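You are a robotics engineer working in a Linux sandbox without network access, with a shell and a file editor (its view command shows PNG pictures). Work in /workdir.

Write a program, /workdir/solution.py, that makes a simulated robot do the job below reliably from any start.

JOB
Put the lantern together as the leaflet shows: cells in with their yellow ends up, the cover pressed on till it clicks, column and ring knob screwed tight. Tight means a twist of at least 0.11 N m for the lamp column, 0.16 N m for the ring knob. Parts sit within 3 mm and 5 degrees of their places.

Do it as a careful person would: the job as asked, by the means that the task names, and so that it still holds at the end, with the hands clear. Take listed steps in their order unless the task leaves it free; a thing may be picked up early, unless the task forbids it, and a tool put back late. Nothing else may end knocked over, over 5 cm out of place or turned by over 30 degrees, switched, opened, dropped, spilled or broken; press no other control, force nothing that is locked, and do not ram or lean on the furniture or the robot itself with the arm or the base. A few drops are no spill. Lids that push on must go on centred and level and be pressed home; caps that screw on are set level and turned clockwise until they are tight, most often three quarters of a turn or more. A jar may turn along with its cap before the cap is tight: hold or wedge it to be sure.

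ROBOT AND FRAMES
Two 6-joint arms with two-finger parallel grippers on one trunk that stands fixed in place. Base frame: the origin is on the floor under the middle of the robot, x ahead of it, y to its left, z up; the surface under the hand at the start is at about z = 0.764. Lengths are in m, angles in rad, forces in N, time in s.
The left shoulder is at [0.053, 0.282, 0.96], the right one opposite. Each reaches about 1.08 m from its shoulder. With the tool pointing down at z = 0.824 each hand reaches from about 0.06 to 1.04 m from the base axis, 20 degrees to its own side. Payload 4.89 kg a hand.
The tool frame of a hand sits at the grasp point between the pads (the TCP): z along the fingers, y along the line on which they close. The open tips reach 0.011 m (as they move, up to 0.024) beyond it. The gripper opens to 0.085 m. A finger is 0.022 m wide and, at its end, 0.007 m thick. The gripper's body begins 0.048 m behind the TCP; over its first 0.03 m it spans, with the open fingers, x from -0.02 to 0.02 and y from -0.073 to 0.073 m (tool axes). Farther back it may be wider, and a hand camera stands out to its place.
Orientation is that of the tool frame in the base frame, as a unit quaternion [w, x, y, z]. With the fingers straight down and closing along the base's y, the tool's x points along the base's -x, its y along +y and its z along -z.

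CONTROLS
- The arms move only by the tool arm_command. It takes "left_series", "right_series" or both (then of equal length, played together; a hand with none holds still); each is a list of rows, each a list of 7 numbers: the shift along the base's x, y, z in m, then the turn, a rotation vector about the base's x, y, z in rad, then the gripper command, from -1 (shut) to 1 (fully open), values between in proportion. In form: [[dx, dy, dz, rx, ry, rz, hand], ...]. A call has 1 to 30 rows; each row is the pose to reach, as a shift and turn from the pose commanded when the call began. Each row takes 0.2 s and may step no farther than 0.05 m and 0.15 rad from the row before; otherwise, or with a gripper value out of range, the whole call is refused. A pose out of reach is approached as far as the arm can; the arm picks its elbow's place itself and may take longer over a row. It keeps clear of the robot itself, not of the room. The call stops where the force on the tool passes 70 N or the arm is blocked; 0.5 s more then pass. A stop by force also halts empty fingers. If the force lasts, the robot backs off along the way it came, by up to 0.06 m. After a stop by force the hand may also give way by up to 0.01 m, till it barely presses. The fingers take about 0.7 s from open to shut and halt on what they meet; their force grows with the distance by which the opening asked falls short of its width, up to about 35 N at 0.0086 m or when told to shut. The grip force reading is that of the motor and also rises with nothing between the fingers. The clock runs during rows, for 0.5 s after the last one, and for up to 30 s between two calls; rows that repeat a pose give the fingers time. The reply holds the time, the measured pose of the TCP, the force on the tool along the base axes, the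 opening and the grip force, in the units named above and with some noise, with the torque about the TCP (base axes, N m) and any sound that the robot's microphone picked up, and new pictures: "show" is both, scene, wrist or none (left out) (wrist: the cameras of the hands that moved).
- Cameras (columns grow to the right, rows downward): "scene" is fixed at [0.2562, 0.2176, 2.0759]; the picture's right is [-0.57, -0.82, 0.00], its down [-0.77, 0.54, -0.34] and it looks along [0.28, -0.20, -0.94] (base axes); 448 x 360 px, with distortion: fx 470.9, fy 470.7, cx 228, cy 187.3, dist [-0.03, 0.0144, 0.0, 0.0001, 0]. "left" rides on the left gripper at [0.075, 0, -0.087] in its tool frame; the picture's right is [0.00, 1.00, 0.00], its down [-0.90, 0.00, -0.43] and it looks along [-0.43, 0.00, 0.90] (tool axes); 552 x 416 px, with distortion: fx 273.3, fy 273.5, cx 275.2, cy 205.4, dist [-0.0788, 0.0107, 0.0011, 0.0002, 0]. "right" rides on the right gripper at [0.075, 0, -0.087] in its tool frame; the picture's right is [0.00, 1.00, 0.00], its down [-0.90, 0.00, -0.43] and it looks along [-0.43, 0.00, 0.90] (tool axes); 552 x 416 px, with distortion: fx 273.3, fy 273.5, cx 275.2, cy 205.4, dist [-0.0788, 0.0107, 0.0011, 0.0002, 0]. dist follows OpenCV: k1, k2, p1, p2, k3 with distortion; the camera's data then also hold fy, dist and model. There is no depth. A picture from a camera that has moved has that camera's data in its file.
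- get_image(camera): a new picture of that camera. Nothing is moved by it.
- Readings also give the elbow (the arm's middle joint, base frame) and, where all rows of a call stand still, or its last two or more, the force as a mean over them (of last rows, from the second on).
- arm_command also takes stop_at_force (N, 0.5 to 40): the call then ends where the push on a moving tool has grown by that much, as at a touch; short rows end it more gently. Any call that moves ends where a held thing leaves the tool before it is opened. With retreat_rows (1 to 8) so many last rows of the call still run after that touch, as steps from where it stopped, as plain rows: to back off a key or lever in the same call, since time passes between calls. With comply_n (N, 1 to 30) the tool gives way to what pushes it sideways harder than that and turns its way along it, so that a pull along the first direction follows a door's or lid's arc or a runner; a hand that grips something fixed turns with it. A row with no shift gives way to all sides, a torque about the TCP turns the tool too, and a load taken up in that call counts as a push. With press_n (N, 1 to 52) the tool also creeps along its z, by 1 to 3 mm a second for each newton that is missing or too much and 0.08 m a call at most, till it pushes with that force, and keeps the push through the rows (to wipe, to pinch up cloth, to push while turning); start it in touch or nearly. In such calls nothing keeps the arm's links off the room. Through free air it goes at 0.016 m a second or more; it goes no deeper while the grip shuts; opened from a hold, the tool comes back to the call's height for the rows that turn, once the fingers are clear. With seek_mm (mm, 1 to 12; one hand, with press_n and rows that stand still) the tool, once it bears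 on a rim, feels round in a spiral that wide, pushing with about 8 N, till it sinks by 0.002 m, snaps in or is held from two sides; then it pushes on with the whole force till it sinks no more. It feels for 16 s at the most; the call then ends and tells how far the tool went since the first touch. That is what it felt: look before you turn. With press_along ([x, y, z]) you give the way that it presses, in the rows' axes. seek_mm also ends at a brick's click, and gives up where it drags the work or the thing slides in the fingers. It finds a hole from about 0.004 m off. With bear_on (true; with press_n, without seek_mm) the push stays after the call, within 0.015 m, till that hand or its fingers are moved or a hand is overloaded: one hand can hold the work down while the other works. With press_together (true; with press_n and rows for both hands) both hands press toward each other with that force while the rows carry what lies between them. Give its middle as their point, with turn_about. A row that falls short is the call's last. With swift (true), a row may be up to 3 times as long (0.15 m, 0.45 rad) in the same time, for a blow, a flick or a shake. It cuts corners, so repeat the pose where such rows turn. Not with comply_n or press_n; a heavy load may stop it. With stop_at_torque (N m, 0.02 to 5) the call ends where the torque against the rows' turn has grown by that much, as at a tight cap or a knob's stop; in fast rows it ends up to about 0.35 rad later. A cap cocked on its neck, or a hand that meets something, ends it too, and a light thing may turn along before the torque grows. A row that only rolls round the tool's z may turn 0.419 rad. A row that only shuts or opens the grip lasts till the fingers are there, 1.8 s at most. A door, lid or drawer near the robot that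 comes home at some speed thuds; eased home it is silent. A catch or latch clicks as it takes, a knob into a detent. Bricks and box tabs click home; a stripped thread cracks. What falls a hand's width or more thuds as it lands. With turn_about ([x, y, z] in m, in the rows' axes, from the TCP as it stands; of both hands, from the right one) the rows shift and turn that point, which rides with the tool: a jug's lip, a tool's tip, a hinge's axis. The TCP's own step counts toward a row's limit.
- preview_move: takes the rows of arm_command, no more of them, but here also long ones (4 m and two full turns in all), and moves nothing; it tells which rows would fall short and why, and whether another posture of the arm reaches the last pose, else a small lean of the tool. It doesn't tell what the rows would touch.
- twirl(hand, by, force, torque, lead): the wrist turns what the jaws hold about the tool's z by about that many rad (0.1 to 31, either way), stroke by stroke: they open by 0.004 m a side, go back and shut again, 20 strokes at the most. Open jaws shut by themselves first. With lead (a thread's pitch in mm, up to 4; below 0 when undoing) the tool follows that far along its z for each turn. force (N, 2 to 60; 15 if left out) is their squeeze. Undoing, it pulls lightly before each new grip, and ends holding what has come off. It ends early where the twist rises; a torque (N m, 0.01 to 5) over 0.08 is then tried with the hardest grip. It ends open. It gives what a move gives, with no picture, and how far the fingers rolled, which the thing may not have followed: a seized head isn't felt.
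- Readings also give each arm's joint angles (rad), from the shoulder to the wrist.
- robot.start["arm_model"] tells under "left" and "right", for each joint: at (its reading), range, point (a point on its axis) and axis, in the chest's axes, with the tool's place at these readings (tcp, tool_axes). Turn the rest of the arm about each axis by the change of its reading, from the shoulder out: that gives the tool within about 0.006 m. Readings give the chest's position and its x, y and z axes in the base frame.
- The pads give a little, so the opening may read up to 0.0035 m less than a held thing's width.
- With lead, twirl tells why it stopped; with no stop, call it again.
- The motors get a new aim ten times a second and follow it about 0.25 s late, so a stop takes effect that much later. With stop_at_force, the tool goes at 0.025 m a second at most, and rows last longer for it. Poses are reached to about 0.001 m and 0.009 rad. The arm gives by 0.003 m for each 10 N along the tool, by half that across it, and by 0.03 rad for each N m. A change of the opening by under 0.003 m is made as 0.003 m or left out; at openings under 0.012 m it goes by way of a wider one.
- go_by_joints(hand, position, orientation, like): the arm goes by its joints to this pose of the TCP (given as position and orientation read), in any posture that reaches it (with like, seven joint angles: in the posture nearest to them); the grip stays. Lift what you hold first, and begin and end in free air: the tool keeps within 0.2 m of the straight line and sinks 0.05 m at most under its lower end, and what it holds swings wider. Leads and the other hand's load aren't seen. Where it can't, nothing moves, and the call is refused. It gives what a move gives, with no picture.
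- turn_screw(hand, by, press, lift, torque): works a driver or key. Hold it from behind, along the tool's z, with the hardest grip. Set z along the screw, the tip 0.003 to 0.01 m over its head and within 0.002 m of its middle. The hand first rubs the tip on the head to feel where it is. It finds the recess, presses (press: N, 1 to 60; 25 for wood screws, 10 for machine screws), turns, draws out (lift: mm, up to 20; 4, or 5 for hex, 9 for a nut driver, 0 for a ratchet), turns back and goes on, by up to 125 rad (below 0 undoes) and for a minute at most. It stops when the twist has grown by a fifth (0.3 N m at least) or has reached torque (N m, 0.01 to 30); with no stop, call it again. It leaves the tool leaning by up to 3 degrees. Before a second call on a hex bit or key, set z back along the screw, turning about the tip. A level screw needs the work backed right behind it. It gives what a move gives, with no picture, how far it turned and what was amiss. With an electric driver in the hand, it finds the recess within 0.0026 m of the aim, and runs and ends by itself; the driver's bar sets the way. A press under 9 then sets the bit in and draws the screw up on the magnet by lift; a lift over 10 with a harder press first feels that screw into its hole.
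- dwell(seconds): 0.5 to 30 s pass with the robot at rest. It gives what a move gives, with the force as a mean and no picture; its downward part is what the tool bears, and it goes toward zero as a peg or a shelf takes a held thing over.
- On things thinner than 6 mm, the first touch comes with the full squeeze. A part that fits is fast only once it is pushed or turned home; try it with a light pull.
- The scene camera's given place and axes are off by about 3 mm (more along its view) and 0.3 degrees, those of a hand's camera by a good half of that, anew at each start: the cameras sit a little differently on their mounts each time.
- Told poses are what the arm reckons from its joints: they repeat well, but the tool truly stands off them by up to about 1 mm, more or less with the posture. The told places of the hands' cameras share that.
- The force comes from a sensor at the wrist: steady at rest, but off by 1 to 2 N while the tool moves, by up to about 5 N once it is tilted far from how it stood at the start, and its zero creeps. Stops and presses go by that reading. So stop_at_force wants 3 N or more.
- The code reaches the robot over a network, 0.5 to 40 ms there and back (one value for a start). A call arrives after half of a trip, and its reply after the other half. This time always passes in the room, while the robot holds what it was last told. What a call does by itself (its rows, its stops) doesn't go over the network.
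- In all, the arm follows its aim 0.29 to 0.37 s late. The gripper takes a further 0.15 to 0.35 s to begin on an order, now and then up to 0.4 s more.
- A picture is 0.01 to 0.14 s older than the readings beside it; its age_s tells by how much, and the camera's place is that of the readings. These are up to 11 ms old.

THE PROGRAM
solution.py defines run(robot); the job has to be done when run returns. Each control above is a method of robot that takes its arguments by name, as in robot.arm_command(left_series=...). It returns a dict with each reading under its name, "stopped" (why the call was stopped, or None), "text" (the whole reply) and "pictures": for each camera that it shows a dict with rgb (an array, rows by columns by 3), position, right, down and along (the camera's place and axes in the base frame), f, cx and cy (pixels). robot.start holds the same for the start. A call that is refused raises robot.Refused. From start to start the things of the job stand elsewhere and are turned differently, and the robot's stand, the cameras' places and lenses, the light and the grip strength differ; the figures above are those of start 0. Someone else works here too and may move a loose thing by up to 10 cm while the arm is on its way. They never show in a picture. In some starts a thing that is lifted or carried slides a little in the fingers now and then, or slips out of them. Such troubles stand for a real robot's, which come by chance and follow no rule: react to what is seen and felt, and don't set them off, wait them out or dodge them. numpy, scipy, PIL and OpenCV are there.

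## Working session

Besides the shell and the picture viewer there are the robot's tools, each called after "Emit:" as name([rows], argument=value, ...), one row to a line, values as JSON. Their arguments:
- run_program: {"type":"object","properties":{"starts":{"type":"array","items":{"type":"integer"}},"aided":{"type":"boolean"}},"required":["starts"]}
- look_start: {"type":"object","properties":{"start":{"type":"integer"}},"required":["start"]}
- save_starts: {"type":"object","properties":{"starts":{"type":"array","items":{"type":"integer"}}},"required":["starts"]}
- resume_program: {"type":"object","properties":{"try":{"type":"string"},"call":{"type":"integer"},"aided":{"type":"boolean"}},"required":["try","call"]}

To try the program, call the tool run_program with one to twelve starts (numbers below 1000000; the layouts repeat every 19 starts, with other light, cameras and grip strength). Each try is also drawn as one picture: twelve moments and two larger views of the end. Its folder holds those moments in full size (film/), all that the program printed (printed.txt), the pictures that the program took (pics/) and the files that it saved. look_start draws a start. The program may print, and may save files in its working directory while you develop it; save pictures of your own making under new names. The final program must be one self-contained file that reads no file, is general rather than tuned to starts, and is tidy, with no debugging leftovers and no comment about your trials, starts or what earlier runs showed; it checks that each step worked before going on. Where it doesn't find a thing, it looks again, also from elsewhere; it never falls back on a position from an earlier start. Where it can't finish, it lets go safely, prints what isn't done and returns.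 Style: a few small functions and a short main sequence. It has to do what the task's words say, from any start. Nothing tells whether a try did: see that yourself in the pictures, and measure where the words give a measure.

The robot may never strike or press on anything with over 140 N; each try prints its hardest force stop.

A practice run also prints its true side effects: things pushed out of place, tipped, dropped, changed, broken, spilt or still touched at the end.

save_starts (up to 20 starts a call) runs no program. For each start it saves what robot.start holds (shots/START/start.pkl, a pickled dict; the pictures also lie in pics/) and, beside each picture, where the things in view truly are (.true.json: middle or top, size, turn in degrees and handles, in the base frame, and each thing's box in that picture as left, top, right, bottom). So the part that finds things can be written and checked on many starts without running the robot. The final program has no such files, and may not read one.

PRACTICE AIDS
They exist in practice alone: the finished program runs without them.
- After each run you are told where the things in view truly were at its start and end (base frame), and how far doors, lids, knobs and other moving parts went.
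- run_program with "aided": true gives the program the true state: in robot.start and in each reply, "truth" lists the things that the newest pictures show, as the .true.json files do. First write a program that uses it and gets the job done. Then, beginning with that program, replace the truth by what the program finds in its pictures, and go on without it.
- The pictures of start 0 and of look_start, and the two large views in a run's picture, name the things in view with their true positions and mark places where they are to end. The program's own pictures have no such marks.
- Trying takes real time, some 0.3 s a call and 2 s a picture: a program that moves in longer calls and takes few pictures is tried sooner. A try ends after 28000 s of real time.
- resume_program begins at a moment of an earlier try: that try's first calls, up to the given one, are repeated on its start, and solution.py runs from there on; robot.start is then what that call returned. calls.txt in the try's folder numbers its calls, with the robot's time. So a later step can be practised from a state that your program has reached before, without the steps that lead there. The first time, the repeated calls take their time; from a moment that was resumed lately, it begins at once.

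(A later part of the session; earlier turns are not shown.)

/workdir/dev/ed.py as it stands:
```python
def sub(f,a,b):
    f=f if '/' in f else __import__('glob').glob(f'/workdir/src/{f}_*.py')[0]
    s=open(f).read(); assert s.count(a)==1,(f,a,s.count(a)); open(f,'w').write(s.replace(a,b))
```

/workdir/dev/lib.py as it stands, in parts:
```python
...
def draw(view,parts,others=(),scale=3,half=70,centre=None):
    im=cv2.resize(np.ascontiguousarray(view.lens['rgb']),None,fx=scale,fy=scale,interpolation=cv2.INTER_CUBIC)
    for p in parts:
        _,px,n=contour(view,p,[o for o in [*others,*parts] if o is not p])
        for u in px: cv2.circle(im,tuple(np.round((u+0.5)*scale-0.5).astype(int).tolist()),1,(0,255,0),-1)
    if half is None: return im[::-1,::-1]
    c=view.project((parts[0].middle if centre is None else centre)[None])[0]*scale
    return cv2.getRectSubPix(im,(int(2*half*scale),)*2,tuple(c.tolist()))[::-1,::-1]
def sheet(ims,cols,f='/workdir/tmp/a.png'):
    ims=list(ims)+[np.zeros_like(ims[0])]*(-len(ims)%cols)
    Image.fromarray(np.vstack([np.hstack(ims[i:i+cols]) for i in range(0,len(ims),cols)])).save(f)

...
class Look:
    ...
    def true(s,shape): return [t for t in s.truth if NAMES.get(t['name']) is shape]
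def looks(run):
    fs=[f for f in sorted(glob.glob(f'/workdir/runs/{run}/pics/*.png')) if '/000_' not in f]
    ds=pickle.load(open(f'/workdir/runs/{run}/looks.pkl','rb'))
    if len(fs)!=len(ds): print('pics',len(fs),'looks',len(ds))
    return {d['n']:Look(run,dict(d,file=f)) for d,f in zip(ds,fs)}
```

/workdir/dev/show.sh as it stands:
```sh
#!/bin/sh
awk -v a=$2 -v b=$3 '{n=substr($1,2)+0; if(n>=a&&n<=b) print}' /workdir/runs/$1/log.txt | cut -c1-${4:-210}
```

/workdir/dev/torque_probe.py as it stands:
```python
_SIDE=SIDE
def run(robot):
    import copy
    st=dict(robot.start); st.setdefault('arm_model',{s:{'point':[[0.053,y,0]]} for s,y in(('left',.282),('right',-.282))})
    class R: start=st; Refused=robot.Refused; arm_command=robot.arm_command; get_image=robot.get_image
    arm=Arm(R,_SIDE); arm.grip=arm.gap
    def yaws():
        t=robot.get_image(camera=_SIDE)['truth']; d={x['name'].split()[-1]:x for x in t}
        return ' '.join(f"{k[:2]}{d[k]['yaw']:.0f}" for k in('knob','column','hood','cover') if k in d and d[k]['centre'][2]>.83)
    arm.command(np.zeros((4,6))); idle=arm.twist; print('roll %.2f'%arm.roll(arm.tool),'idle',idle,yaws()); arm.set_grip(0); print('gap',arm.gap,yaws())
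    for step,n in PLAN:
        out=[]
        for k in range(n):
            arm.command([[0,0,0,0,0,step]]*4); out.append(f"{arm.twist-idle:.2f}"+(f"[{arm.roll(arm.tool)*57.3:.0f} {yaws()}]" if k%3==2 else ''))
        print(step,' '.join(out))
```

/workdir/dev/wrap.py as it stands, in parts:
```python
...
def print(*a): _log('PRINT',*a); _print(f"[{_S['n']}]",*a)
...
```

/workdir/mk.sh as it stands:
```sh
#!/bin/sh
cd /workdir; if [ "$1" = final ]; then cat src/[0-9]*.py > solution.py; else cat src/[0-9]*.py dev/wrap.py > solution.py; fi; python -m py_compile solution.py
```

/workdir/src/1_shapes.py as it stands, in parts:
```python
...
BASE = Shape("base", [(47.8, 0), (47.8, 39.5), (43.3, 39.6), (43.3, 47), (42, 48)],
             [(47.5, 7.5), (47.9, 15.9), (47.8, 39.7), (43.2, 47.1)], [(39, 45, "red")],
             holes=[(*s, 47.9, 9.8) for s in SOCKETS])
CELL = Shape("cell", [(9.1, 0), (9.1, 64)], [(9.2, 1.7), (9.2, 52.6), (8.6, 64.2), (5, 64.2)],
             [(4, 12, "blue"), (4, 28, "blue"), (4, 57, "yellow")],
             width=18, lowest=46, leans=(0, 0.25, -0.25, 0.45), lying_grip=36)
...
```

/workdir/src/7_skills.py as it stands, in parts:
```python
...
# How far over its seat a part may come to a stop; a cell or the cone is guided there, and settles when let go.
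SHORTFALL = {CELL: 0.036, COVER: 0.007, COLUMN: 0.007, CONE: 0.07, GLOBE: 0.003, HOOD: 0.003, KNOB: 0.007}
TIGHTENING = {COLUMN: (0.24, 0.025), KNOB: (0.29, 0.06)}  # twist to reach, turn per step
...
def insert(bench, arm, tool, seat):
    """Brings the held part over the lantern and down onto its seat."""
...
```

Emit:
resume_program(try="019_start14", call=160, aided=true)

```text
start 14: the program ran to its end; ended at 387 s after 52 calls; force stops 0; side effects: ln cover is still touched; ln column is still touched; picture: runs/021_start14/film.png
truly, at the start (base frame, m): rechargeable cell middle [0.666, 0.41, 0.773], turned 1.0 degrees; rechargeable cell middle [0.666, 0.135, 0.804], turned -30.0 degrees; rechargeable cell middle [0.759, 0.151, 0.804], turned 68.0 degrees; reflector cone middle [0.632, -0.06, 0.781], turned -32.0 degrees; lantern globe middle [0.756, -0.08, 0.819], turned 76.0 degrees; lantern hood middle [0.738, -0.239, 0.784], turned -122.0 degrees; battery cover middle [0.797, 0.313, 0.802], turned 150.0 degrees; lamp column middle [0.863, -0.07, 0.829], turned -90.0 degrees; ring knob middle [0.928, -0.113, 0.786], turned 58.0 degrees; blue cloth middle [0.95, 0.545, 0.776], its own corners [[0.905, 0.594, 0.767], [0.9, 0.584, 0.773], [0.885, 0.574, 0.773], [0.902, 0.592, 0.785]], 29% lying open; lantern base middle [0.783, 0.07, 0.796], turned -90.0 degrees
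truly, at the end (base frame, m): rechargeable cell middle [0.772, 0.05, 0.81], turned 17.0 degrees; rechargeable cell middle [0.772, 0.092, 0.81], turned -31.0 degrees; rechargeable cell middle [0.808, 0.07, 0.81], turned 68.0 degrees; reflector cone middle [0.632, -0.06, 0.781], turned -31.0 degrees; lantern globe middle [0.756, -0.08, 0.819], turned 76.0 degrees; lantern hood middle [0.738, -0.239, 0.784], turned -122.0 degrees; battery cover middle [0.784, 0.07, 0.843], turned 127.0 degrees; lamp column middle [0.784, 0.07, 0.918], turned -74.0 degrees; ring knob middle [0.926, -0.115, 0.786], turned 58.0 degrees; lantern base middle [0.784, 0.07, 0.796], turned -90.0 degrees; lantern parts board middle [0.793, 0.07, 0.776], turned -90.0 degrees; lantern leaflet middle [1.092, 0.152, 0.897], turned -91.0 degrees
truly, parts that move: right tool box catch turns from 0 (shut) to 100 (open) degrees: 0 at the start, 0 to 0 on the way, 0 at the end; tool box lid turns from 0 (shut) to 105 (open) degrees: -0 at the start, -0 to -0 on the way, -0 at the end
roll 0.23 idle -0.01 co-74 co127
gap 0.024 co-74 co127
0.025 -0.16 -0.18 -0.18[9 co-70 co127] -0.18 -0.17 -0.17[4 co-65 co127] -0.16 -0.15 -0.15[0 co-61 co127] -0.15 -0.01 -0.12[-4 co-57 co127] -0.11 -0.09 -0.08[-8 co-53 co127]
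-0.025 0.08 0.08 0.11[-5 co-56 co127] 0.11 0.13 0.13[-0 co-60 co127] 0.14 0.17 0.18[4 co-65 co127] 0.19 0.20 0.19[8 co-69 co127] 0.19 0.18 0.19[13 co-73 co127] 0.26 0.25 0.23[17 co-74 co127] 0.25 0.29 0.33[21 co-74 co127]
```

```bash
cd /workdir; sed -n '266,279p' runs/019_start5/calls.txt | awk '{printf "%s:%s:%s ", $1,$2,substr($4,1,3)}'; echo;  sed -n '281,295p' runs/019_start9/calls.txt | awk '{printf "%s:%s:%s ", $1,$2,substr($4,1,3)}'; (cat src/[0-9]*.py; echo "SIDE='right'; PLAN=[(0.05,15)]"; cat dev/torque_probe.py) > solution.py
```

```text
266:569.5:arm 267:571.0:arm 268:572.4:arm 269:573.9:arm 270:575.3:arm 271:576.5:arm 272:577.6:arm 273:578.4:arm 274:579.7:arm 275:580.7:arm 276:580.8:get 277:582.2:arm 278:586.6:arm 279:591.5:arm 
281:599.0:arm 282:600.5:arm 283:601.9:arm 284:603.4:arm 285:604.8:arm 286:606.3:arm 287:607.3:arm 288:608.4:arm 289:609.2:arm 290:610.5:arm 291:611.6:arm 292:611.6:get 293:616.1:arm 294:617.2:arm 295:622.4:arm 
```

Emit:
resume_program(try="019_start5", call=271, aided=true)

```text
start 5: the program ran to its end; ended at 601 s after 24 calls; force stops 0; side effects: ln cover is still touched; ln nut is still touched; picture: runs/022_start5/film.png
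truly, at the start (base frame, m): rechargeable cell middle [0.72, 0.368, 0.804], turned -77.0 degrees; rechargeable cell middle [0.558, 0.054, 0.804], turned 32.0 degrees; rechargeable cell middle [0.52, 0.02, 0.804], turned -162.0 degrees; reflector cone middle [0.521, -0.046, 0.781], turned -12.0 degrees; lantern globe middle [0.68, -0.134, 0.819], turned 76.0 degrees; lantern hood middle [0.498, -0.195, 0.785], turned -91.0 degrees; battery cover middle [0.739, 0.215, 0.802], turned 142.0 degrees; lamp column middle [0.713, -0.07, 0.829], turned -90.0 degrees; ring knob middle [0.795, 0.085, 0.786], turned 178.0 degrees; lantern base middle [0.633, 0.07, 0.796], turned -90.0 degrees; lantern parts board middle [0.643, 0.07, 0.776], turned -90.0 degrees; rubber mallet middle [0.66, -0.4, 0.793], turned 6.0 degrees
truly, at the end (base frame, m): rechargeable cell middle [0.62, 0.049, 0.81], turned -34.0 degrees; rechargeable cell middle [0.656, 0.07, 0.81], turned 31.0 degrees; rechargeable cell middle [0.621, 0.091, 0.81], turned -148.0 degrees; reflector cone middle [0.632, 0.071, 0.87], turned -42.0 degrees; lantern globe middle [0.633, 0.07, 0.897], turned 92.0 degrees; lantern hood middle [0.632, 0.071, 0.951], turned -77.0 degrees; battery cover middle [0.632, 0.07, 0.843], turned 139.0 degrees; lamp column middle [0.632, 0.07, 0.918], turned -106.0 degrees; ring knob middle [0.632, 0.07, 0.986], turned -32.0 degrees; lantern base middle [0.632, 0.07, 0.796], turned -91.0 degrees; lantern parts board middle [0.643, 0.07, 0.776], turned -90.0 degrees; lantern leaflet middle [0.938, 0.12, 0.897], turned -90.0 degrees
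truly, parts that move: tool box lid turns from 0 (shut) to 105 (open) degrees: -0 at the start, -0 to -0 on the way, -0 at the end; left tool box catch turns from 0 (shut) to 100 (open) degrees: 0 at the start, 0 to 0 on the way, 0 at the end
roll 0.80 idle 0.02 kn-75 co-107 ho-80 co139
gap 0.0275 kn-75 co-107 ho-80 co139
0.05 -0.19 -0.17 -0.20[38 kn-67 co-106 ho-79 co139] -0.20 -0.18 -0.21[29 kn-58 co-106 ho-78 co139] -0.18 -0.17 -0.16[20 kn-50 co-106 ho-78 co139] -0.16 -0.16 -0.14[12 kn-41 co-106 ho-78 co139] -0.16 -0.14 -0.14[3 kn-32 co-106 ho-77 co139]
```

```bash
cd /workdir; dev/show.sh 019_start11 196 220 200; python - <<'E'
import sys; sys.path.insert(0,'dev')
from ed import sub
sub('7','''    twist, step = TIGHTENING[shape]
    for _ in range(3):
''','''    aim, step = TIGHTENING[shape]
    for twist in (aim, 0.9 * aim, 0.8 * aim):
''')
sub('7','''"""Turns on in small steps, with a full grip, until the twist is there."""''','''"""Turns on in small steps, with a full grip, until the twist is there; a little less will do if the pads slip."""''')
sub('7',"KNOB: (0.29, 0.06)}  # twist to reach, turn per step","KNOB: (0.3, 0.06)}  # twist to aim for, turn per step")
E
./mk.sh
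```

```text
[196 374s]   refit globe 0.65 moved [-0.0, 0.1, -0.2] err [-0.1, 0.4, 0.2] tilt 0.0/0
[197 376s]     arm_command r {'stop_at_force': 6} p [644.9, -44.9, 859.5] F [0.0, 0.1, 0.0] gap 0.076  []
[202 382s]   gauge 0.53 [0.6, 0.4, 88.8] ax [-0.004, -0.003, -1.0] err [-1.0, -0.2, 1.0] tilt 0.3/0
[202 382s]   lantern 0.50 last 0.45 [684.8, 70.0, 771.7] err [-0.2, 1.0, -0.3] tilt 0.0/0
[202 382s]   goal [685.1, 70.0, 937.4]
[204 390s]     arm_command r {'stop_at_force': 5} p [685.4, 70.4, 941.5] F [-0.2, 0.3, 1.0] gap 0.0555 STOP []
[205 407s]     arm_command r {'press_n': 8, 'press_along': [0, 0, -1], 'seek_mm': 3} p [682.5, 70.2, 941.5] F [0.1, -2.5, 7.1] gap 0.0555  ['the right tool went since the first touch: [-0.003, 0.0, 0.
[208 410s]     arm_command r {'stop_at_force': 5} p [681.6, 70.2, 941.7] F [0.9, -0.3, 0.7] gap 0.0555 STOP []
[211 412s]   gauge 0.47 [1.2, 0.3, 99.9] ax [-0.013, -0.001, -1.0] err [-0.1, 0.3, -0.1] tilt 0.6/1
[211 412s]   lantern 0.48 last 0.47 [682.6, 70.1, 771.7] err [-0.4, 0.1, -0.3] tilt 0.0/0
[211 412s]   goal [682.6, 69.9, 948.6]
[213 420s]     arm_command r {'stop_at_force': 5} p [683.6, 70.5, 948.7] F [0.0, 0.2, -0.1] gap 0.0555 STOP []
[216 422s]   lantern 0.53 last 0.62 [683.0, 70.3, 771.7] err [-0.0, 0.3, -0.3] tilt 0.0/0
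[216 422s] plan hood ('right', 0.3, 'direct', 'hand', [0.0, -0.0, 41.2])
[219 426s]   refit hood 0.76 moved [0.6, -1.0, -0.0] err [0.4, 0.4, 0.1] tilt 9.5/10
```

```bash
cd /workdir; sed -i 's/GLOBE: 0.003, HOOD: 0.003/GLOBE: 0.008, HOOD: 0.004/' src/7_skills.py; ./mk.sh
```

```text
(no output)
```

Emit:
run_program(starts=[15,16,17,18,19,20,21,22,23,25], aided=true)

```text
start 15: the program ran to its end; ended at 712 s after 342 calls; force stops 0; side effects: none; picture: runs/023_start15/film.png
truly, at the start (base frame, m): rechargeable cell middle [0.663, 0.252, 0.804], turned 47.0 degrees; rechargeable cell middle [0.669, 0.126, 0.804], turned 111.0 degrees; rechargeable cell middle [0.492, 0.019, 0.773], turned 89.0 degrees; reflector cone middle [0.57, -0.136, 0.781], turned -101.0 degrees; lantern globe middle [0.574, -0.042, 0.819], turned 93.0 degrees; lantern hood middle [0.733, -0.246, 0.785], turned 110.0 degrees; battery cover middle [0.781, 0.182, 0.802], turned 144.0 degrees; lamp column middle [0.763, -0.12, 0.829], turned -90.0 degrees; ring knob middle [0.818, 0.063, 0.786], turned -69.0 degrees; lantern base middle [0.683, 0.02, 0.796], turned -90.0 degrees; lantern parts board middle [0.693, 0.02, 0.776], turned -90.0 degrees
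truly, at the end (base frame, m): reflector cone middle [0.683, 0.021, 0.87], turned -130.0 degrees; lantern globe middle [0.684, 0.021, 0.897], turned 98.0 degrees; lantern hood middle [0.684, 0.021, 0.951], turned 134.0 degrees; battery cover middle [0.683, 0.021, 0.843], turned 144.0 degrees; lamp column middle [0.683, 0.021, 0.919], turned -75.0 degrees; ring knob middle [0.683, 0.021, 0.986], turned 62.0 degrees; yellow t-shirt middle [0.412, -0.75, 0.786], its own corners (two of the hem, then the upper outer ends) [[0.361, -0.773, 0.767], [0.416, -0.744, 0.766], [0.444, -0.812, 0.765], [0.368, -0.635, 0.765]], the middle of its top edge [0.457, -0.715, 0.766], 22% lying open
truly, parts that move: right tool box catch turns from 0 (shut) to 100 (open) degrees: 0 at the start, 0 to 0 on the way, 0 at the end; left tool box catch turns from 0 (shut) to 100 (open) degrees: 0 at the start, 0 to 0 on the way, 0 at the end; tool box lid turns from 0 (shut) to 105 (open) degrees: -0 at the start, -0 to -0 on the way, -0 at the end
[195] Trouble with the globe: the globe slipped out of the fingers.
[342] The lantern is together.
calls 342 clock 712 real 582 cpu 37

start 16: the program ran to its end; ended at 728 s after 358 calls; force stops 0; side effects: none; picture: runs/023_start16/film.png
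truly, at the start (base frame, m): rechargeable cell middle [0.578, 0.179, 0.804], turned 178.0 degrees; rechargeable cell middle [0.589, 0.073, 0.804], turned 40.0 degrees; rechargeable cell middle [0.486, -0.023, 0.773], turned -90.0 degrees; reflector cone middle [0.662, -0.25, 0.781], turned -13.0 degrees; lantern globe middle [0.576, -0.259, 0.819], turned -57.0 degrees; lantern hood middle [0.591, -0.374, 0.785], turned -74.0 degrees; battery cover middle [0.796, 0.091, 0.802], turned 95.0 degrees; lamp column middle [0.763, -0.22, 0.829], turned -90.0 degrees; ring knob middle [0.68, 0.036, 0.786], turned -114.0 degrees; lantern base middle [0.683, -0.08, 0.796], turned -90.0 degrees; lantern parts board middle [0.693, -0.08, 0.776], turned -90.0 degrees
truly, at the end (base frame, m): reflector cone middle [0.683, -0.08, 0.87], turned 119.0 degrees; lantern globe middle [0.684, -0.08, 0.897], turned -44.0 degrees; lantern hood middle [0.684, -0.08, 0.951], turned -53.0 degrees; battery cover middle [0.684, -0.08, 0.843], turned 69.0 degrees; lamp column middle [0.684, -0.08, 0.919], turned -75.0 degrees; ring knob middle [0.684, -0.08, 0.986], turned 51.0 degrees
truly, parts that move: spray bottle trigger turns from 0 (shut) to 20 (open) degrees: -0 at the start, -0 to -0 on the way, -0 at the end; right tool box catch turns from 0 (shut) to 100 (open) degrees: 0 at the start, 0 to 0 on the way, 0 at the end
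[28] Trouble with the cell: the base is not where it was seen.
[57] Trouble with the cell: the base is not where it was seen.
[358] The lantern is together.
calls 358 clock 728 real 526 cpu 28

start 17: the program ran to its end; ended at 378 s after 206 calls; force stops 0; side effects: none; picture: runs/023_start17/film.png
truly, at the start (base frame, m): rechargeable cell middle [0.572, 0.299, 0.804], turned 131.0 degrees; rechargeable cell middle [0.574, 0.049, 0.804], turned -90.0 degrees; rechargeable cell middle [0.582, 0.216, 0.804], turned -117.0 degrees; reflector cone middle [0.648, -0.116, 0.781], turned -16.0 degrees; lantern globe middle [0.739, -0.179, 0.819], turned 82.0 degrees; lantern hood middle [0.609, -0.269, 0.785], turned -22.0 degrees; battery cover middle [0.786, 0.263, 0.802], turned -157.0 degrees; lamp column middle [0.763, -0.12, 0.829], turned -90.0 degrees; ring knob middle [0.817, -0.052, 0.786], turned 11.0 degrees; lantern base middle [0.683, 0.02, 0.796], turned -90.0 degrees; lantern parts board middle [0.693, 0.02, 0.776], turned -90.0 degrees
truly, at the end (base frame, m): rechargeable cell middle [0.671, -0.001, 0.81], turned 87.0 degrees; rechargeable cell middle [0.67, 0.041, 0.81], turned -75.0 degrees; rechargeable cell middle [0.618, 0.043, 0.781], turned 146.0 degrees; reflector cone middle [0.648, -0.116, 0.781], turned -16.0 degrees; lantern globe middle [0.739, -0.179, 0.819], turned 82.0 degrees; lantern hood middle [0.609, -0.269, 0.785], turned -22.0 degrees; battery cover middle [0.786, 0.263, 0.802], turned -157.0 degrees; lamp column middle [0.763, -0.12, 0.829], turned -90.0 degrees; ring knob middle [0.815, -0.052, 0.786], turned 11.0 degrees; right tool box catch middle [0.688, -0.627, 0.896], turned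 to 0.0 degrees (shut 0.0, open 100.0); yellow t-shirt middle [0.412, -0.75, 0.786], its own corners (two of the hem, then the upper outer ends) [[0.361, -0.773, 0.767], [0.416, -0.744, 0.766], [0.444, -0.812, 0.765], [0.368, -0.635, 0.765]], the middle of its top edge [0.457, -0.715, 0.766], 22% lying open
truly, parts that move: right tool box catch turns from 0 (shut) to 100 (open) degrees: 0 at the start, 0 to 0 on the way, 0 at the end; left tool box catch turns from 0 (shut) to 100 (open) degrees: 0 at the start, 0 to 0 on the way, 0 at the end; tool box lid turns from 0 (shut) to 105 (open) degrees: -0 at the start, -0 to -0 on the way, -0 at the end
[67] Trouble with the cell: the cell slipped out of the fingers.
[96] Trouble with the cell: the cell slipped out of the fingers.
[133] Trouble with the cell: no cell is found that can be taken.
[151] Trouble with the cell: no cell is found that can be taken.
[169] Trouble with the cell: no cell is found that can be taken.
[187] Trouble with the cell: no cell is found that can be taken.
[205] Trouble with the cell: no cell is found that can be taken.
[206] Not on the lantern: cell, cover, column, cone, globe, hood, knob.
calls 206 clock 378 real 302 cpu 96

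start 18: the program ran to its end; ended at 606 s after 285 calls; force stops 0; side effects: none; picture: runs/023_start18/film.png
truly, at the start (base frame, m): rechargeable cell middle [0.741, 0.207, 0.804], turned -54.0 degrees; rechargeable cell middle [0.755, -0.005, 0.804], turned -129.0 degrees; rechargeable cell middle [0.669, 0.04, 0.804], turned 70.0 degrees; reflector cone middle [0.652, -0.272, 0.781], turned 40.0 degrees; lantern globe middle [0.946, -0.318, 0.819], turned -122.0 degrees; lantern hood middle [0.623, -0.155, 0.784], turned 160.0 degrees; battery cover middle [0.842, 0.167, 0.802], turned 104.0 degrees; lamp column middle [0.863, -0.22, 0.829], turned -90.0 degrees; ring knob middle [0.944, -0.171, 0.786], turned -15.0 degrees; blue cloth middle [0.95, 0.395, 0.776], its own corners [[0.905, 0.443, 0.767], [0.901, 0.434, 0.773], [0.885, 0.424, 0.773], [0.903, 0.442, 0.785]], 29% lying open; lantern base middle [0.783, -0.08, 0.796], turned -90.0 degrees; lantern parts board middle [0.793, -0.08, 0.776], turned -90.0 degrees
truly, at the end (base frame, m): reflector cone middle [0.782, -0.079, 0.87], turned -21.0 degrees; lantern globe middle [0.783, -0.078, 0.897], turned -106.0 degrees; lantern hood middle [0.782, -0.078, 0.951], turned 152.0 degrees; battery cover middle [0.782, -0.079, 0.843], turned 88.0 degrees; lamp column middle [0.782, -0.079, 0.919], turned -77.0 degrees; ring knob middle [0.782, -0.079, 0.986], turned 80.0 degrees
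truly, parts that move: right tool box catch turns from 0 (shut) to 100 (open) degrees: 0 at the start, 0 to 0 on the way, 0 at the end
[285] The lantern is together.
calls 285 clock 606 real 513 cpu 29

start 19: the program ran to its end; ended at 962 s after 481 calls; force stops 0; side effects: none; picture: runs/023_start19/film.png
truly, at the start (base frame, m): rechargeable cell middle [0.655, 0.222, 0.804], turned -17.0 degrees; rechargeable cell middle [0.492, -0.015, 0.773], turned 89.0 degrees; rechargeable cell middle [0.476, 0.144, 0.773], turned 89.0 degrees; reflector cone middle [0.601, -0.188, 0.781], turned 16.0 degrees; lantern globe middle [0.77, -0.302, 0.819], turned -84.0 degrees; lantern hood middle [0.586, -0.284, 0.785], turned -77.0 degrees; battery cover middle [0.782, 0.173, 0.802], turned -64.0 degrees; lamp column middle [0.763, -0.17, 0.829], turned -90.0 degrees; ring knob middle [0.818, -0.199, 0.786], turned -32.0 degrees; lantern base middle [0.683, -0.03, 0.796], turned -90.0 degrees; rubber mallet middle [0.71, -0.5, 0.793], turned 6.0 degrees; lantern parts board middle [0.693, -0.03, 0.776], turned -90.0 degrees; right tool box catch middle [0.688, -0.677, 0.896], turned to 0.0 degrees (shut 0.0, open 100.0)
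truly, at the end (base frame, m): reflector cone middle [0.685, -0.028, 0.87], turned 20.0 degrees; lantern globe middle [0.684, -0.028, 0.897], turned -76.0 degrees; lantern hood middle [0.684, -0.027, 0.951], turned -72.0 degrees; battery cover middle [0.684, -0.028, 0.843], turned -82.0 degrees; lamp column middle [0.684, -0.028, 0.919], turned -90.0 degrees; ring knob middle [0.684, -0.028, 0.986], turned -91.0 degrees; right tool box catch middle [0.688, -0.677, 0.896], turned to 0.0 degrees (shut 0.0, open 100.0); yellow t-shirt middle [0.412, -0.8, 0.786], its own corners (two of the hem, then the upper outer ends) [[0.361, -0.823, 0.767], [0.416, -0.794, 0.766], [0.444, -0.862, 0.765], [0.368, -0.685, 0.765]], the middle of its top edge [0.457, -0.765, 0.766], 22% lying open
truly, parts that move: right tool box catch turns from 0 (shut) to 100 (open) degrees: 0 at the start, 0 to 0 on the way, 0 at the end; left tool box catch turns from 0 (shut) to 100 (open) degrees: 0 at the start, 0 to 0 on the way, 0 at the end; spray bottle trigger turns from 0 (shut) to 20 (open) degrees: -0 at the start, -0 to -0 on the way, -0 at the end; tool box lid turns from 0 (shut) to 105 (open) degrees: -0 at the start, -0 to -0 on the way, -0 at the end
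[49] Trouble with the cell: the cell slipped out of the fingers.
[113] Trouble with the cell: the cell slipped out of the fingers.
[229] Trouble with the cover: the cover is no longer where it was.
[481] The lantern is together.
calls 481 clock 962 real 767 cpu 83

start 20: the program ran to its end; ended at 669 s after 315 calls; force stops 0; side effects: none; picture: runs/023_start20/film.png
truly, at the start (base frame, m): rechargeable cell middle [0.791, 0.295, 0.804], turned -34.0 degrees; rechargeable cell middle [0.649, 0.115, 0.804], turned 75.0 degrees; rechargeable cell middle [0.772, 0.221, 0.804], turned 48.0 degrees; reflector cone middle [0.675, -0.08, 0.781], turned -90.0 degrees; lantern globe middle [0.857, -0.185, 0.819], turned -177.0 degrees; lantern hood middle [0.634, -0.205, 0.785], turned -110.0 degrees; battery cover middle [0.89, 0.21, 0.802], turned -109.0 degrees; lamp column middle [0.863, -0.12, 0.829], turned -90.0 degrees; ring knob middle [0.936, -0.132, 0.786], turned -3.0 degrees; lantern base middle [0.783, 0.02, 0.796], turned -90.0 degrees
truly, at the end (base frame, m): reflector cone middle [0.785, 0.021, 0.87], turned -105.0 degrees; lantern globe middle [0.785, 0.021, 0.897], turned -160.0 degrees; lantern hood middle [0.785, 0.021, 0.951], turned -85.0 degrees; battery cover middle [0.785, 0.021, 0.843], turned -116.0 degrees; lamp column middle [0.785, 0.021, 0.919], turned -150.0 degrees; ring knob middle [0.784, 0.021, 0.986], turned 55.0 degrees; yellow t-shirt middle [0.512, -0.75, 0.786], its own corners (two of the hem, then the upper outer ends) [[0.461, -0.773, 0.767], [0.516, -0.744, 0.766], [0.544, -0.812, 0.765], [0.468, -0.635, 0.765]], the middle of its top edge [0.557, -0.715, 0.766], 22% lying open
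truly, parts that move: right tool box catch turns from 0 (shut) to 100 (open) degrees: 0 at the start, 0 to 0 on the way, 0 at the end; tool box lid turns from 0 (shut) to 105 (open) degrees: -0 at the start, -0 to -0 on the way, -0 at the end; left tool box catch turns from 0 (shut) to 100 (open) degrees: 0 at the start, 0 to 0 on the way, 0 at the end
[315] The lantern is together.
calls 315 clock 669 real 596 cpu 27

start 21: the program ran to its end; ended at 696 s after 341 calls; force stops 0; side effects: none; picture: runs/023_start21/film.png
truly, at the start (base frame, m): rechargeable cell middle [0.901, 0.256, 0.804], turned 84.0 degrees; rechargeable cell middle [0.658, -0.078, 0.804], turned -49.0 degrees; rechargeable cell middle [0.668, 0.139, 0.804], turned -5.0 degrees; reflector cone middle [0.629, -0.299, 0.781], turned -104.0 degrees; lantern globe middle [0.862, -0.346, 0.817], turned -141.0 degrees; lantern hood middle [0.737, -0.341, 0.784], turned -101.0 degrees; battery cover middle [0.91, -0.059, 0.802], turned -170.0 degrees; lamp column middle [0.863, -0.17, 0.829], turned -90.0 degrees; ring knob middle [0.905, 0.087, 0.786], turned -142.0 degrees; lantern base middle [0.783, -0.03, 0.796], turned -90.0 degrees; lantern parts board middle [0.793, -0.03, 0.776], turned -90.0 degrees; rubber mallet middle [0.81, -0.5, 0.793], turned 6.0 degrees
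truly, at the end (base frame, m): reflector cone middle [0.782, -0.03, 0.87], turned -86.0 degrees; lantern globe middle [0.783, -0.03, 0.897], turned -112.0 degrees; lantern hood middle [0.782, -0.03, 0.951], turned -76.0 degrees; battery cover middle [0.782, -0.03, 0.843], turned -150.0 degrees; lamp column middle [0.782, -0.03, 0.919], turned -93.0 degrees; ring knob middle [0.782, -0.03, 0.986], turned -94.0 degrees
truly, parts that move: right tool box catch turns from 0 (shut) to 100 (open) degrees: 0 at the start, 0 to 0 on the way, 0 at the end
[105] Trouble with the cover: the cover slipped out of the fingers.
[195] Trouble with the cone: the cone slipped out of the fingers.
[341] The lantern is together.
calls 341 clock 696 real 566 cpu 44

start 22: the program ran to its end; ended at 696 s after 335 calls; force stops 0; side effects: none; picture: runs/023_start22/film.png
truly, at the start (base frame, m): rechargeable cell middle [0.755, 0.366, 0.773], turned -180.0 degrees; rechargeable cell middle [0.624, 0.133, 0.804], turned -45.0 degrees; rechargeable cell middle [0.626, 0.094, 0.804], turned -14.0 degrees; reflector cone middle [0.73, -0.079, 0.781], turned 85.0 degrees; lantern globe middle [0.61, -0.154, 0.819], turned 28.0 degrees; lantern hood middle [0.654, -0.282, 0.785], turned -28.0 degrees; battery cover middle [0.803, 0.22, 0.802], turned -90.0 degrees; lamp column middle [0.813, -0.12, 0.829], turned -90.0 degrees; ring knob middle [0.881, 0.242, 0.786], turned 2.0 degrees; lantern base middle [0.733, 0.02, 0.796], turned -90.0 degrees; lantern parts board middle [0.743, 0.02, 0.776], turned -90.0 degrees
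truly, at the end (base frame, m): reflector cone middle [0.732, 0.021, 0.87], turned -36.0 degrees; lantern globe middle [0.732, 0.021, 0.897], turned 39.0 degrees; lantern hood middle [0.731, 0.021, 0.951], turned -14.0 degrees; battery cover middle [0.732, 0.021, 0.843], turned -98.0 degrees; lamp column middle [0.732, 0.021, 0.919], turned -75.0 degrees; ring knob middle [0.732, 0.021, 0.986], turned -89.0 degrees; yellow t-shirt middle [0.462, -0.75, 0.786], its own corners (two of the hem, then the upper outer ends) [[0.411, -0.773, 0.767], [0.466, -0.744, 0.766], [0.494, -0.812, 0.765], [0.418, -0.635, 0.765]], the middle of its top edge [0.507, -0.715, 0.766], 22% lying open; right tool box catch middle [0.738, -0.627, 0.896], turned to 0.0 degrees (shut 0.0, open 100.0)
truly, parts that move: right tool box catch turns from 0 (shut) to 100 (open) degrees: 0 at the start, 0 to 0 on the way, 0 at the end; left tool box catch turns from 0 (shut) to 100 (open) degrees: 0 at the start, 0 to 0 on the way, 0 at the end; tool box lid turns from 0 (shut) to 105 (open) degrees: -0 at the start, -0 to -0 on the way, -0 at the end
[335] The lantern is together.
calls 335 clock 696 real 620 cpu 29

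start 23: the program ran to its end; ended at 664 s after 313 calls; force stops 0; side effects: none; picture: runs/023_start23/film.png
truly, at the start (base frame, m): rechargeable cell middle [0.643, -0.108, 0.804], turned -17.0 degrees; rechargeable cell middle [0.613, -0.063, 0.804], turned 81.0 degrees; rechargeable cell middle [0.607, 0.027, 0.804], turned -74.0 degrees; reflector cone middle [0.722, -0.156, 0.781], turned 13.0 degrees; lantern globe middle [0.781, -0.268, 0.819], turned 46.0 degrees; lantern hood middle [0.593, -0.27, 0.785], turned -109.0 degrees; battery cover middle [0.842, 0.199, 0.802], turned -158.0 degrees; lamp column middle [0.813, -0.17, 0.829], turned -90.0 degrees; ring knob middle [0.858, -0.112, 0.786], turned 73.0 degrees; lantern base middle [0.733, -0.03, 0.796], turned -90.0 degrees; lantern parts board middle [0.743, -0.03, 0.776], turned -90.0 degrees; rubber mallet middle [0.76, -0.5, 0.793], turned 6.0 degrees
truly, at the end (base frame, m): reflector cone middle [0.731, -0.028, 0.87], turned -17.0 degrees; lantern globe middle [0.732, -0.028, 0.897], turned 50.0 degrees; lantern hood middle [0.732, -0.028, 0.951], turned -109.0 degrees; battery cover middle [0.731, -0.028, 0.843], turned 157.0 degrees; lamp column middle [0.731, -0.028, 0.919], turned -115.0 degrees; ring knob middle [0.731, -0.028, 0.986], turned -117.0 degrees; right tool box catch middle [0.738, -0.677, 0.896], turned to 0.0 degrees (shut 0.0, open 100.0)
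truly, parts that move: right tool box catch turns from 0 (shut) to 100 (open) degrees: 0 at the start, 0 to 0 on the way, 0 at the end; left tool box catch turns from 0 (shut) to 100 (open) degrees: 0 at the start, 0 to 0 on the way, 0 at the end; spray bottle trigger turns from 0 (shut) to 20 (open) degrees: -0 at the start, -0 to -0 on the way, -0 at the end
[313] The lantern is together.
calls 313 clock 664 real 564 cpu 28

start 25: the program ran to its end; ended at 624 s after 287 calls; force stops 0; side effects: none; picture: runs/023_start25/film.png
truly, at the start (base frame, m): rechargeable cell middle [0.801, 0.249, 0.804], turned -39.0 degrees; rechargeable cell middle [0.622, -0.004, 0.804], turned -54.0 degrees; rechargeable cell middle [0.58, 0.141, 0.804], turned 5.0 degrees; reflector cone middle [0.705, -0.133, 0.781], turned -51.0 degrees; lantern globe middle [0.855, -0.313, 0.819], turned -24.0 degrees; lantern hood middle [0.718, -0.29, 0.785], turned 103.0 degrees; battery cover middle [0.781, 0.144, 0.802], turned -97.0 degrees; lamp column middle [0.813, -0.17, 0.829], turned -90.0 degrees; ring knob middle [0.873, 0.144, 0.786], turned -157.0 degrees; lantern base middle [0.733, -0.03, 0.796], turned -90.0 degrees; lantern parts board middle [0.743, -0.03, 0.776], turned -90.0 degrees
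truly, at the end (base frame, m): reflector cone middle [0.734, -0.029, 0.87], turned -65.0 degrees; lantern globe middle [0.733, -0.029, 0.897], turned -10.0 degrees; lantern hood middle [0.733, -0.028, 0.951], turned 116.0 degrees; battery cover middle [0.733, -0.029, 0.843], turned -118.0 degrees; lamp column middle [0.734, -0.029, 0.919], turned -89.0 degrees; ring knob middle [0.734, -0.029, 0.986], turned -99.0 degrees; right tool box catch middle [0.738, -0.677, 0.896], turned to 0.0 degrees (shut 0.0, open 100.0)
truly, parts that move: right tool box catch turns from 0 (shut) to 100 (open) degrees: 0 at the start, 0 to 0 on the way, 0 at the end; spray bottle trigger turns from 0 (shut) to 20 (open) degrees: -0 at the start, -0 to -0 on the way, -0 at the end; left tool box catch turns from 0 (shut) to 100 (open) degrees: 0 at the start, 0 to 0 on the way, 0 at the end
[287] The lantern is together.
calls 287 clock 624 real 516 cpu 28
```

```bash
cd /workdir; ls runs | tail -4; dev/show.sh 023_start17 56 134 170 | grep -v "  refit [^c]\|refit co"; echo; dev/show.sh 023_start16 0 100 170 | grep -v "  refit" | head -20; grep -h "left the tool" runs/023*/log.txt runs/019*/log.txt | cut -c1-150
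```

```text
023_start21
023_start22
023_start23
023_start25
[56 94s]   lantern 0.68 last 0.60 [683.3, 19.4, 772.5] err [0.3, -0.6, 0.5] tilt 0.0/0
[56 94s] plan cell ('left', 0.69, 'direct', 'hand', [0.0, -0.0, 70.6])
[60 98s]   refit cell 0.73 moved [1.2, -0.5, 0.1] err [1.2, -0.8, 0.1] tilt 0.0/0
[62 100s]   refit cell 0.71 moved [-0.4, 0.1, 0.1] err [0.9, -0.7, 0.2] tilt 0.1/0
[63 101s]     arm_command l {'stop_at_force': 6} p [582.9, 215.2, 843.3] F [0.1, 0.0, 1.0] gap 0.038  []
[67 106s]     arm_command l {} p [670.3, -0.8, 945.7] F [-0.3, 0.1, 0.2] gap 0.0 STOP ['heard: thud', 'stopped in row 6 (left hand): the held thing left the tool; the com
[67 106s] PRINT Trouble with the cell: the cell slipped out of the fingers.
[86 130s]   lantern 0.56 last 0.63 [682.3, 20.4, 772.5] err [-0.7, 0.4, 0.5] tilt 0.0/0
[86 130s]   refit cell 0.00 moved [-15.0, -15.0, 0.0] err [-13.5, -57.5, 0.5] tilt 0.0/0
[86 130s]   refit cell 0.68 moved [-0.4, 0.3, -0.1] err [-0.2, 0.0, -0.1] tilt 0.0/0
[86 130s] survey hood 0.80 cover 0.53 cell 0.68 cell 0.53 column 0.72 knob 0.63~ cone 0.60 globe 0.49
[86 130s] plan cell ('left', 0.75, 'direct', 'hand', [0.0, 0.0, 70.6])
[90 150s]   refit cell 0.70 moved [1.3, -0.8, 0.1] err [1.3, -0.6, 0.1] tilt 0.0/0
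[92 152s]   refit cell 0.74 moved [0.3, 0.2, 0.1] err [1.6, -0.4, 0.2] tilt 0.1/0
[93 153s]     arm_command l {'stop_at_force': 6} p [642.5, 73.4, 842.6] F [-0.8, 0.0, 0.2] gap 0.0377  []
[96 157s]     arm_command l {} p [641.9, 73.7, 945.9] F [-0.3, -0.5, -0.4] gap 0.0 STOP ['stopped in row 2 (left hand): the held thing left the tool; the commanded pose i
[96 157s] PRINT Trouble with the cell: the cell slipped out of the fingers.
[115 180s]   lantern 0.66 last 0.70 [682.4, 19.8, 772.5] err [-0.6, -0.2, 0.5] tilt 0.0/0
[115 180s]   refit cell 0.00 moved [-15.0, -15.0, 0.0] err [-14.4, -56.5, 0.5] tilt 0.0/0
[115 180s]   refit cell 0.70 moved [0.5, -0.4, -0.1] err [0.3, -0.4, -0.1] tilt 0.0/0
[115 180s] survey hood 0.75 cover 0.53 cell 0.70 cell 0.62~ column 0.73 knob 0.66~ cone 0.73 globe 0.51
[115 180s] plan cell ('left', 0.67, 'direct', 'hand', [0.0, 0.0, 70.6])
[119 199s]   refit cell 0.72 moved [1.1, -0.1, 0.1] err [1.4, -0.6, 0.1] tilt 0.0/0
[121 200s]   refit cell 0.70 moved [-0.3, -0.2, 0.0] err [1.1, -0.8, 0.1] tilt 0.1/0
[122 202s]     arm_command l {'stop_at_force': 6} p [573.2, 298.3, 841.8] F [-0.6, 0.3, 0.2] gap 0.038  []
[128 210s]   gauge 0.62 [-0.4, 1.0, 70.0] ax [-0.005, -0.013, -1.0] err [0.9, -0.9, -0.8] tilt 0.8/1
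[128 210s]   lantern 0.72 last 0.65 [683.5, 19.6, 772.5] err [0.5, -0.4, 0.5] tilt 0.0/0
[128 210s]   goal [671.3, -1.0, 848.5]
[130 215s]     arm_command l {'stop_at_force': 5} p [672.0, -1.7, 847.7] F [0.0, 0.8, 0.8] gap 0.0185 STOP []
[133 217s]   lantern 0.70 last 0.63 [683.5, 19.6, 772.5] err [0.5, -0.4, 0.5] tilt 0.0/0
[133 217s] plan cell None
[133 217s] PRINT Trouble with the cell: no cell is found that can be taken.

[18 23s]   lantern 0.37 last 0.37 [683.2, -82.1, 772.0] err [0.2, -2.1, 0.0] tilt 0.0/0
[28 40s] PRINT Trouble with the cell: the base is not where it was seen.
[47 67s]   lantern 0.37 last 0.37 [683.5, -81.7, 772.0] err [0.5, -1.7, 0.0] tilt 0.0/0
[57 82s] PRINT Trouble with the cell: the base is not where it was seen.
[76 111s]   lantern 0.35 last 0.36 [683.0, -83.3, 772.0] err [0.0, -3.3, 0.0] tilt 0.0/0
[76 111s]   lantern 0.37 last 0.37 [679.3, -79.1, 772.0] err [-3.7, 0.9, -0.0] tilt 0.0/0
[86 127s] calib right [-1.0, 2.8, -1.5] [-5.5, 1.8, 1.9] err [0.4, 0.4, -0.8] tilt 0.0/0
[97 149s] calib left [0.2, -0.4, -0.1] [2.9, 2.1, 1.8] err [-0.7, -0.3, -0.6] tilt 0.0/0
[97 149s] survey hood 0.76 cover 0.48 cell 0.60~ cell 0.56 cell 0.46 column 0.58 knob 0.45~ cone 0.52 globe 0.48
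[97 149s] plan cell ('left', 0.71, 'direct', 'hand', [0.0, 0.0, 70.6])
[195 396s]     arm_command r {} p [574.2, -42.1, 1056.2] F [0.5, 0.5, 0.6] gap 0.0107 STOP ['stopped in row 5 (right hand): the held thing left the to
[67 106s]     arm_command l {} p [670.3, -0.8, 945.7] F [-0.3, 0.1, 0.2] gap 0.0 STOP ['heard: thud', 'stopped in row 6 (left hand): the held thing le
[96 157s]     arm_command l {} p [641.9, 73.7, 945.9] F [-0.3, -0.5, -0.4] gap 0.0 STOP ['stopped in row 2 (left hand): the held thing left the tool; 
[49 90s]     arm_command l {} p [671.2, -8.9, 898.8] F [1.0, 0.9, 0.3] gap 0.0 STOP ['stopped in row 6 (left hand): the held thing left the tool; the 
[113 211s]     arm_command r {} p [560.4, -9.0, 870.8] F [0.0, 0.0, -1.0] gap 0.0 STOP ['stopped in row 1 (right hand): the held thing left the tool; 
[105 165s]     arm_command r {} p [882.8, -35.4, 901.6] F [1.0, 0.7, -0.8] gap 0.0191 STOP ['stopped in row 3 (right hand): the held thing left the to
[195 382s]     arm_command r {} p [618.3, -299.3, 999.2] F [1.1, 0.1, -0.5] gap 0.0328 STOP ['heard: thud', 'stopped in row 5 (right hand): the held t
[84 133s]     arm_command l {} p [797.2, 386.2, 816.5] F [1.2, -2.0, 0.1] gap 0.0 STOP ['stopped in row 1 (left hand): the held thing left the tool; t
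```

```bash
cd /workdir; export OMP_NUM_THREADS=1; python - <<'E'
import sys; sys.path.insert(0,'dev')
from lib import *
L=looks('023_start16'); ls=list(L.values())
print([(l.n,l.side,np.round(l.p,3).tolist()) for l in ls[8:12]], ls[8].lantern[0].pose.p, np.degrees(np.arctan2(*ls[8].lantern[0].pose.R[1::-1,0])), ls[8].true(BASE))
ims=[draw(l.view,l.lantern,scale=2,half=100) for l in ls[8:12]]
L=looks('023_start17'); ls=list(L.values())[-8:]
for l in ls[2:4]+ls[6:8]: ims.append(draw(l.view,[p for p in l.loose if p.shape is CELL],scale=4,half=50,centre=np.array([.64,.035,.79])))
sheet(ims,4)
E
```

```text
[(20, 'right', [0.684, -0.108, 0.948]), (23, 'right', [0.604, -0.106, 0.922]), (26, 'right', [0.658, -0.09, 0.947]), (28, 'right', [0.668, -0.06, 0.946])] [ 0.68324488 -0.08212809  0.7720015 ] 120.26247385785572 [{'name': 'lantern base', 'centre': [0.683, -0.08, 0.796], 'size': [0.096, 0.096, 0.048], 'yaw': -90.0, 'tilt': 0, 'foot_top_z': [0.772, 0.82]}]
```

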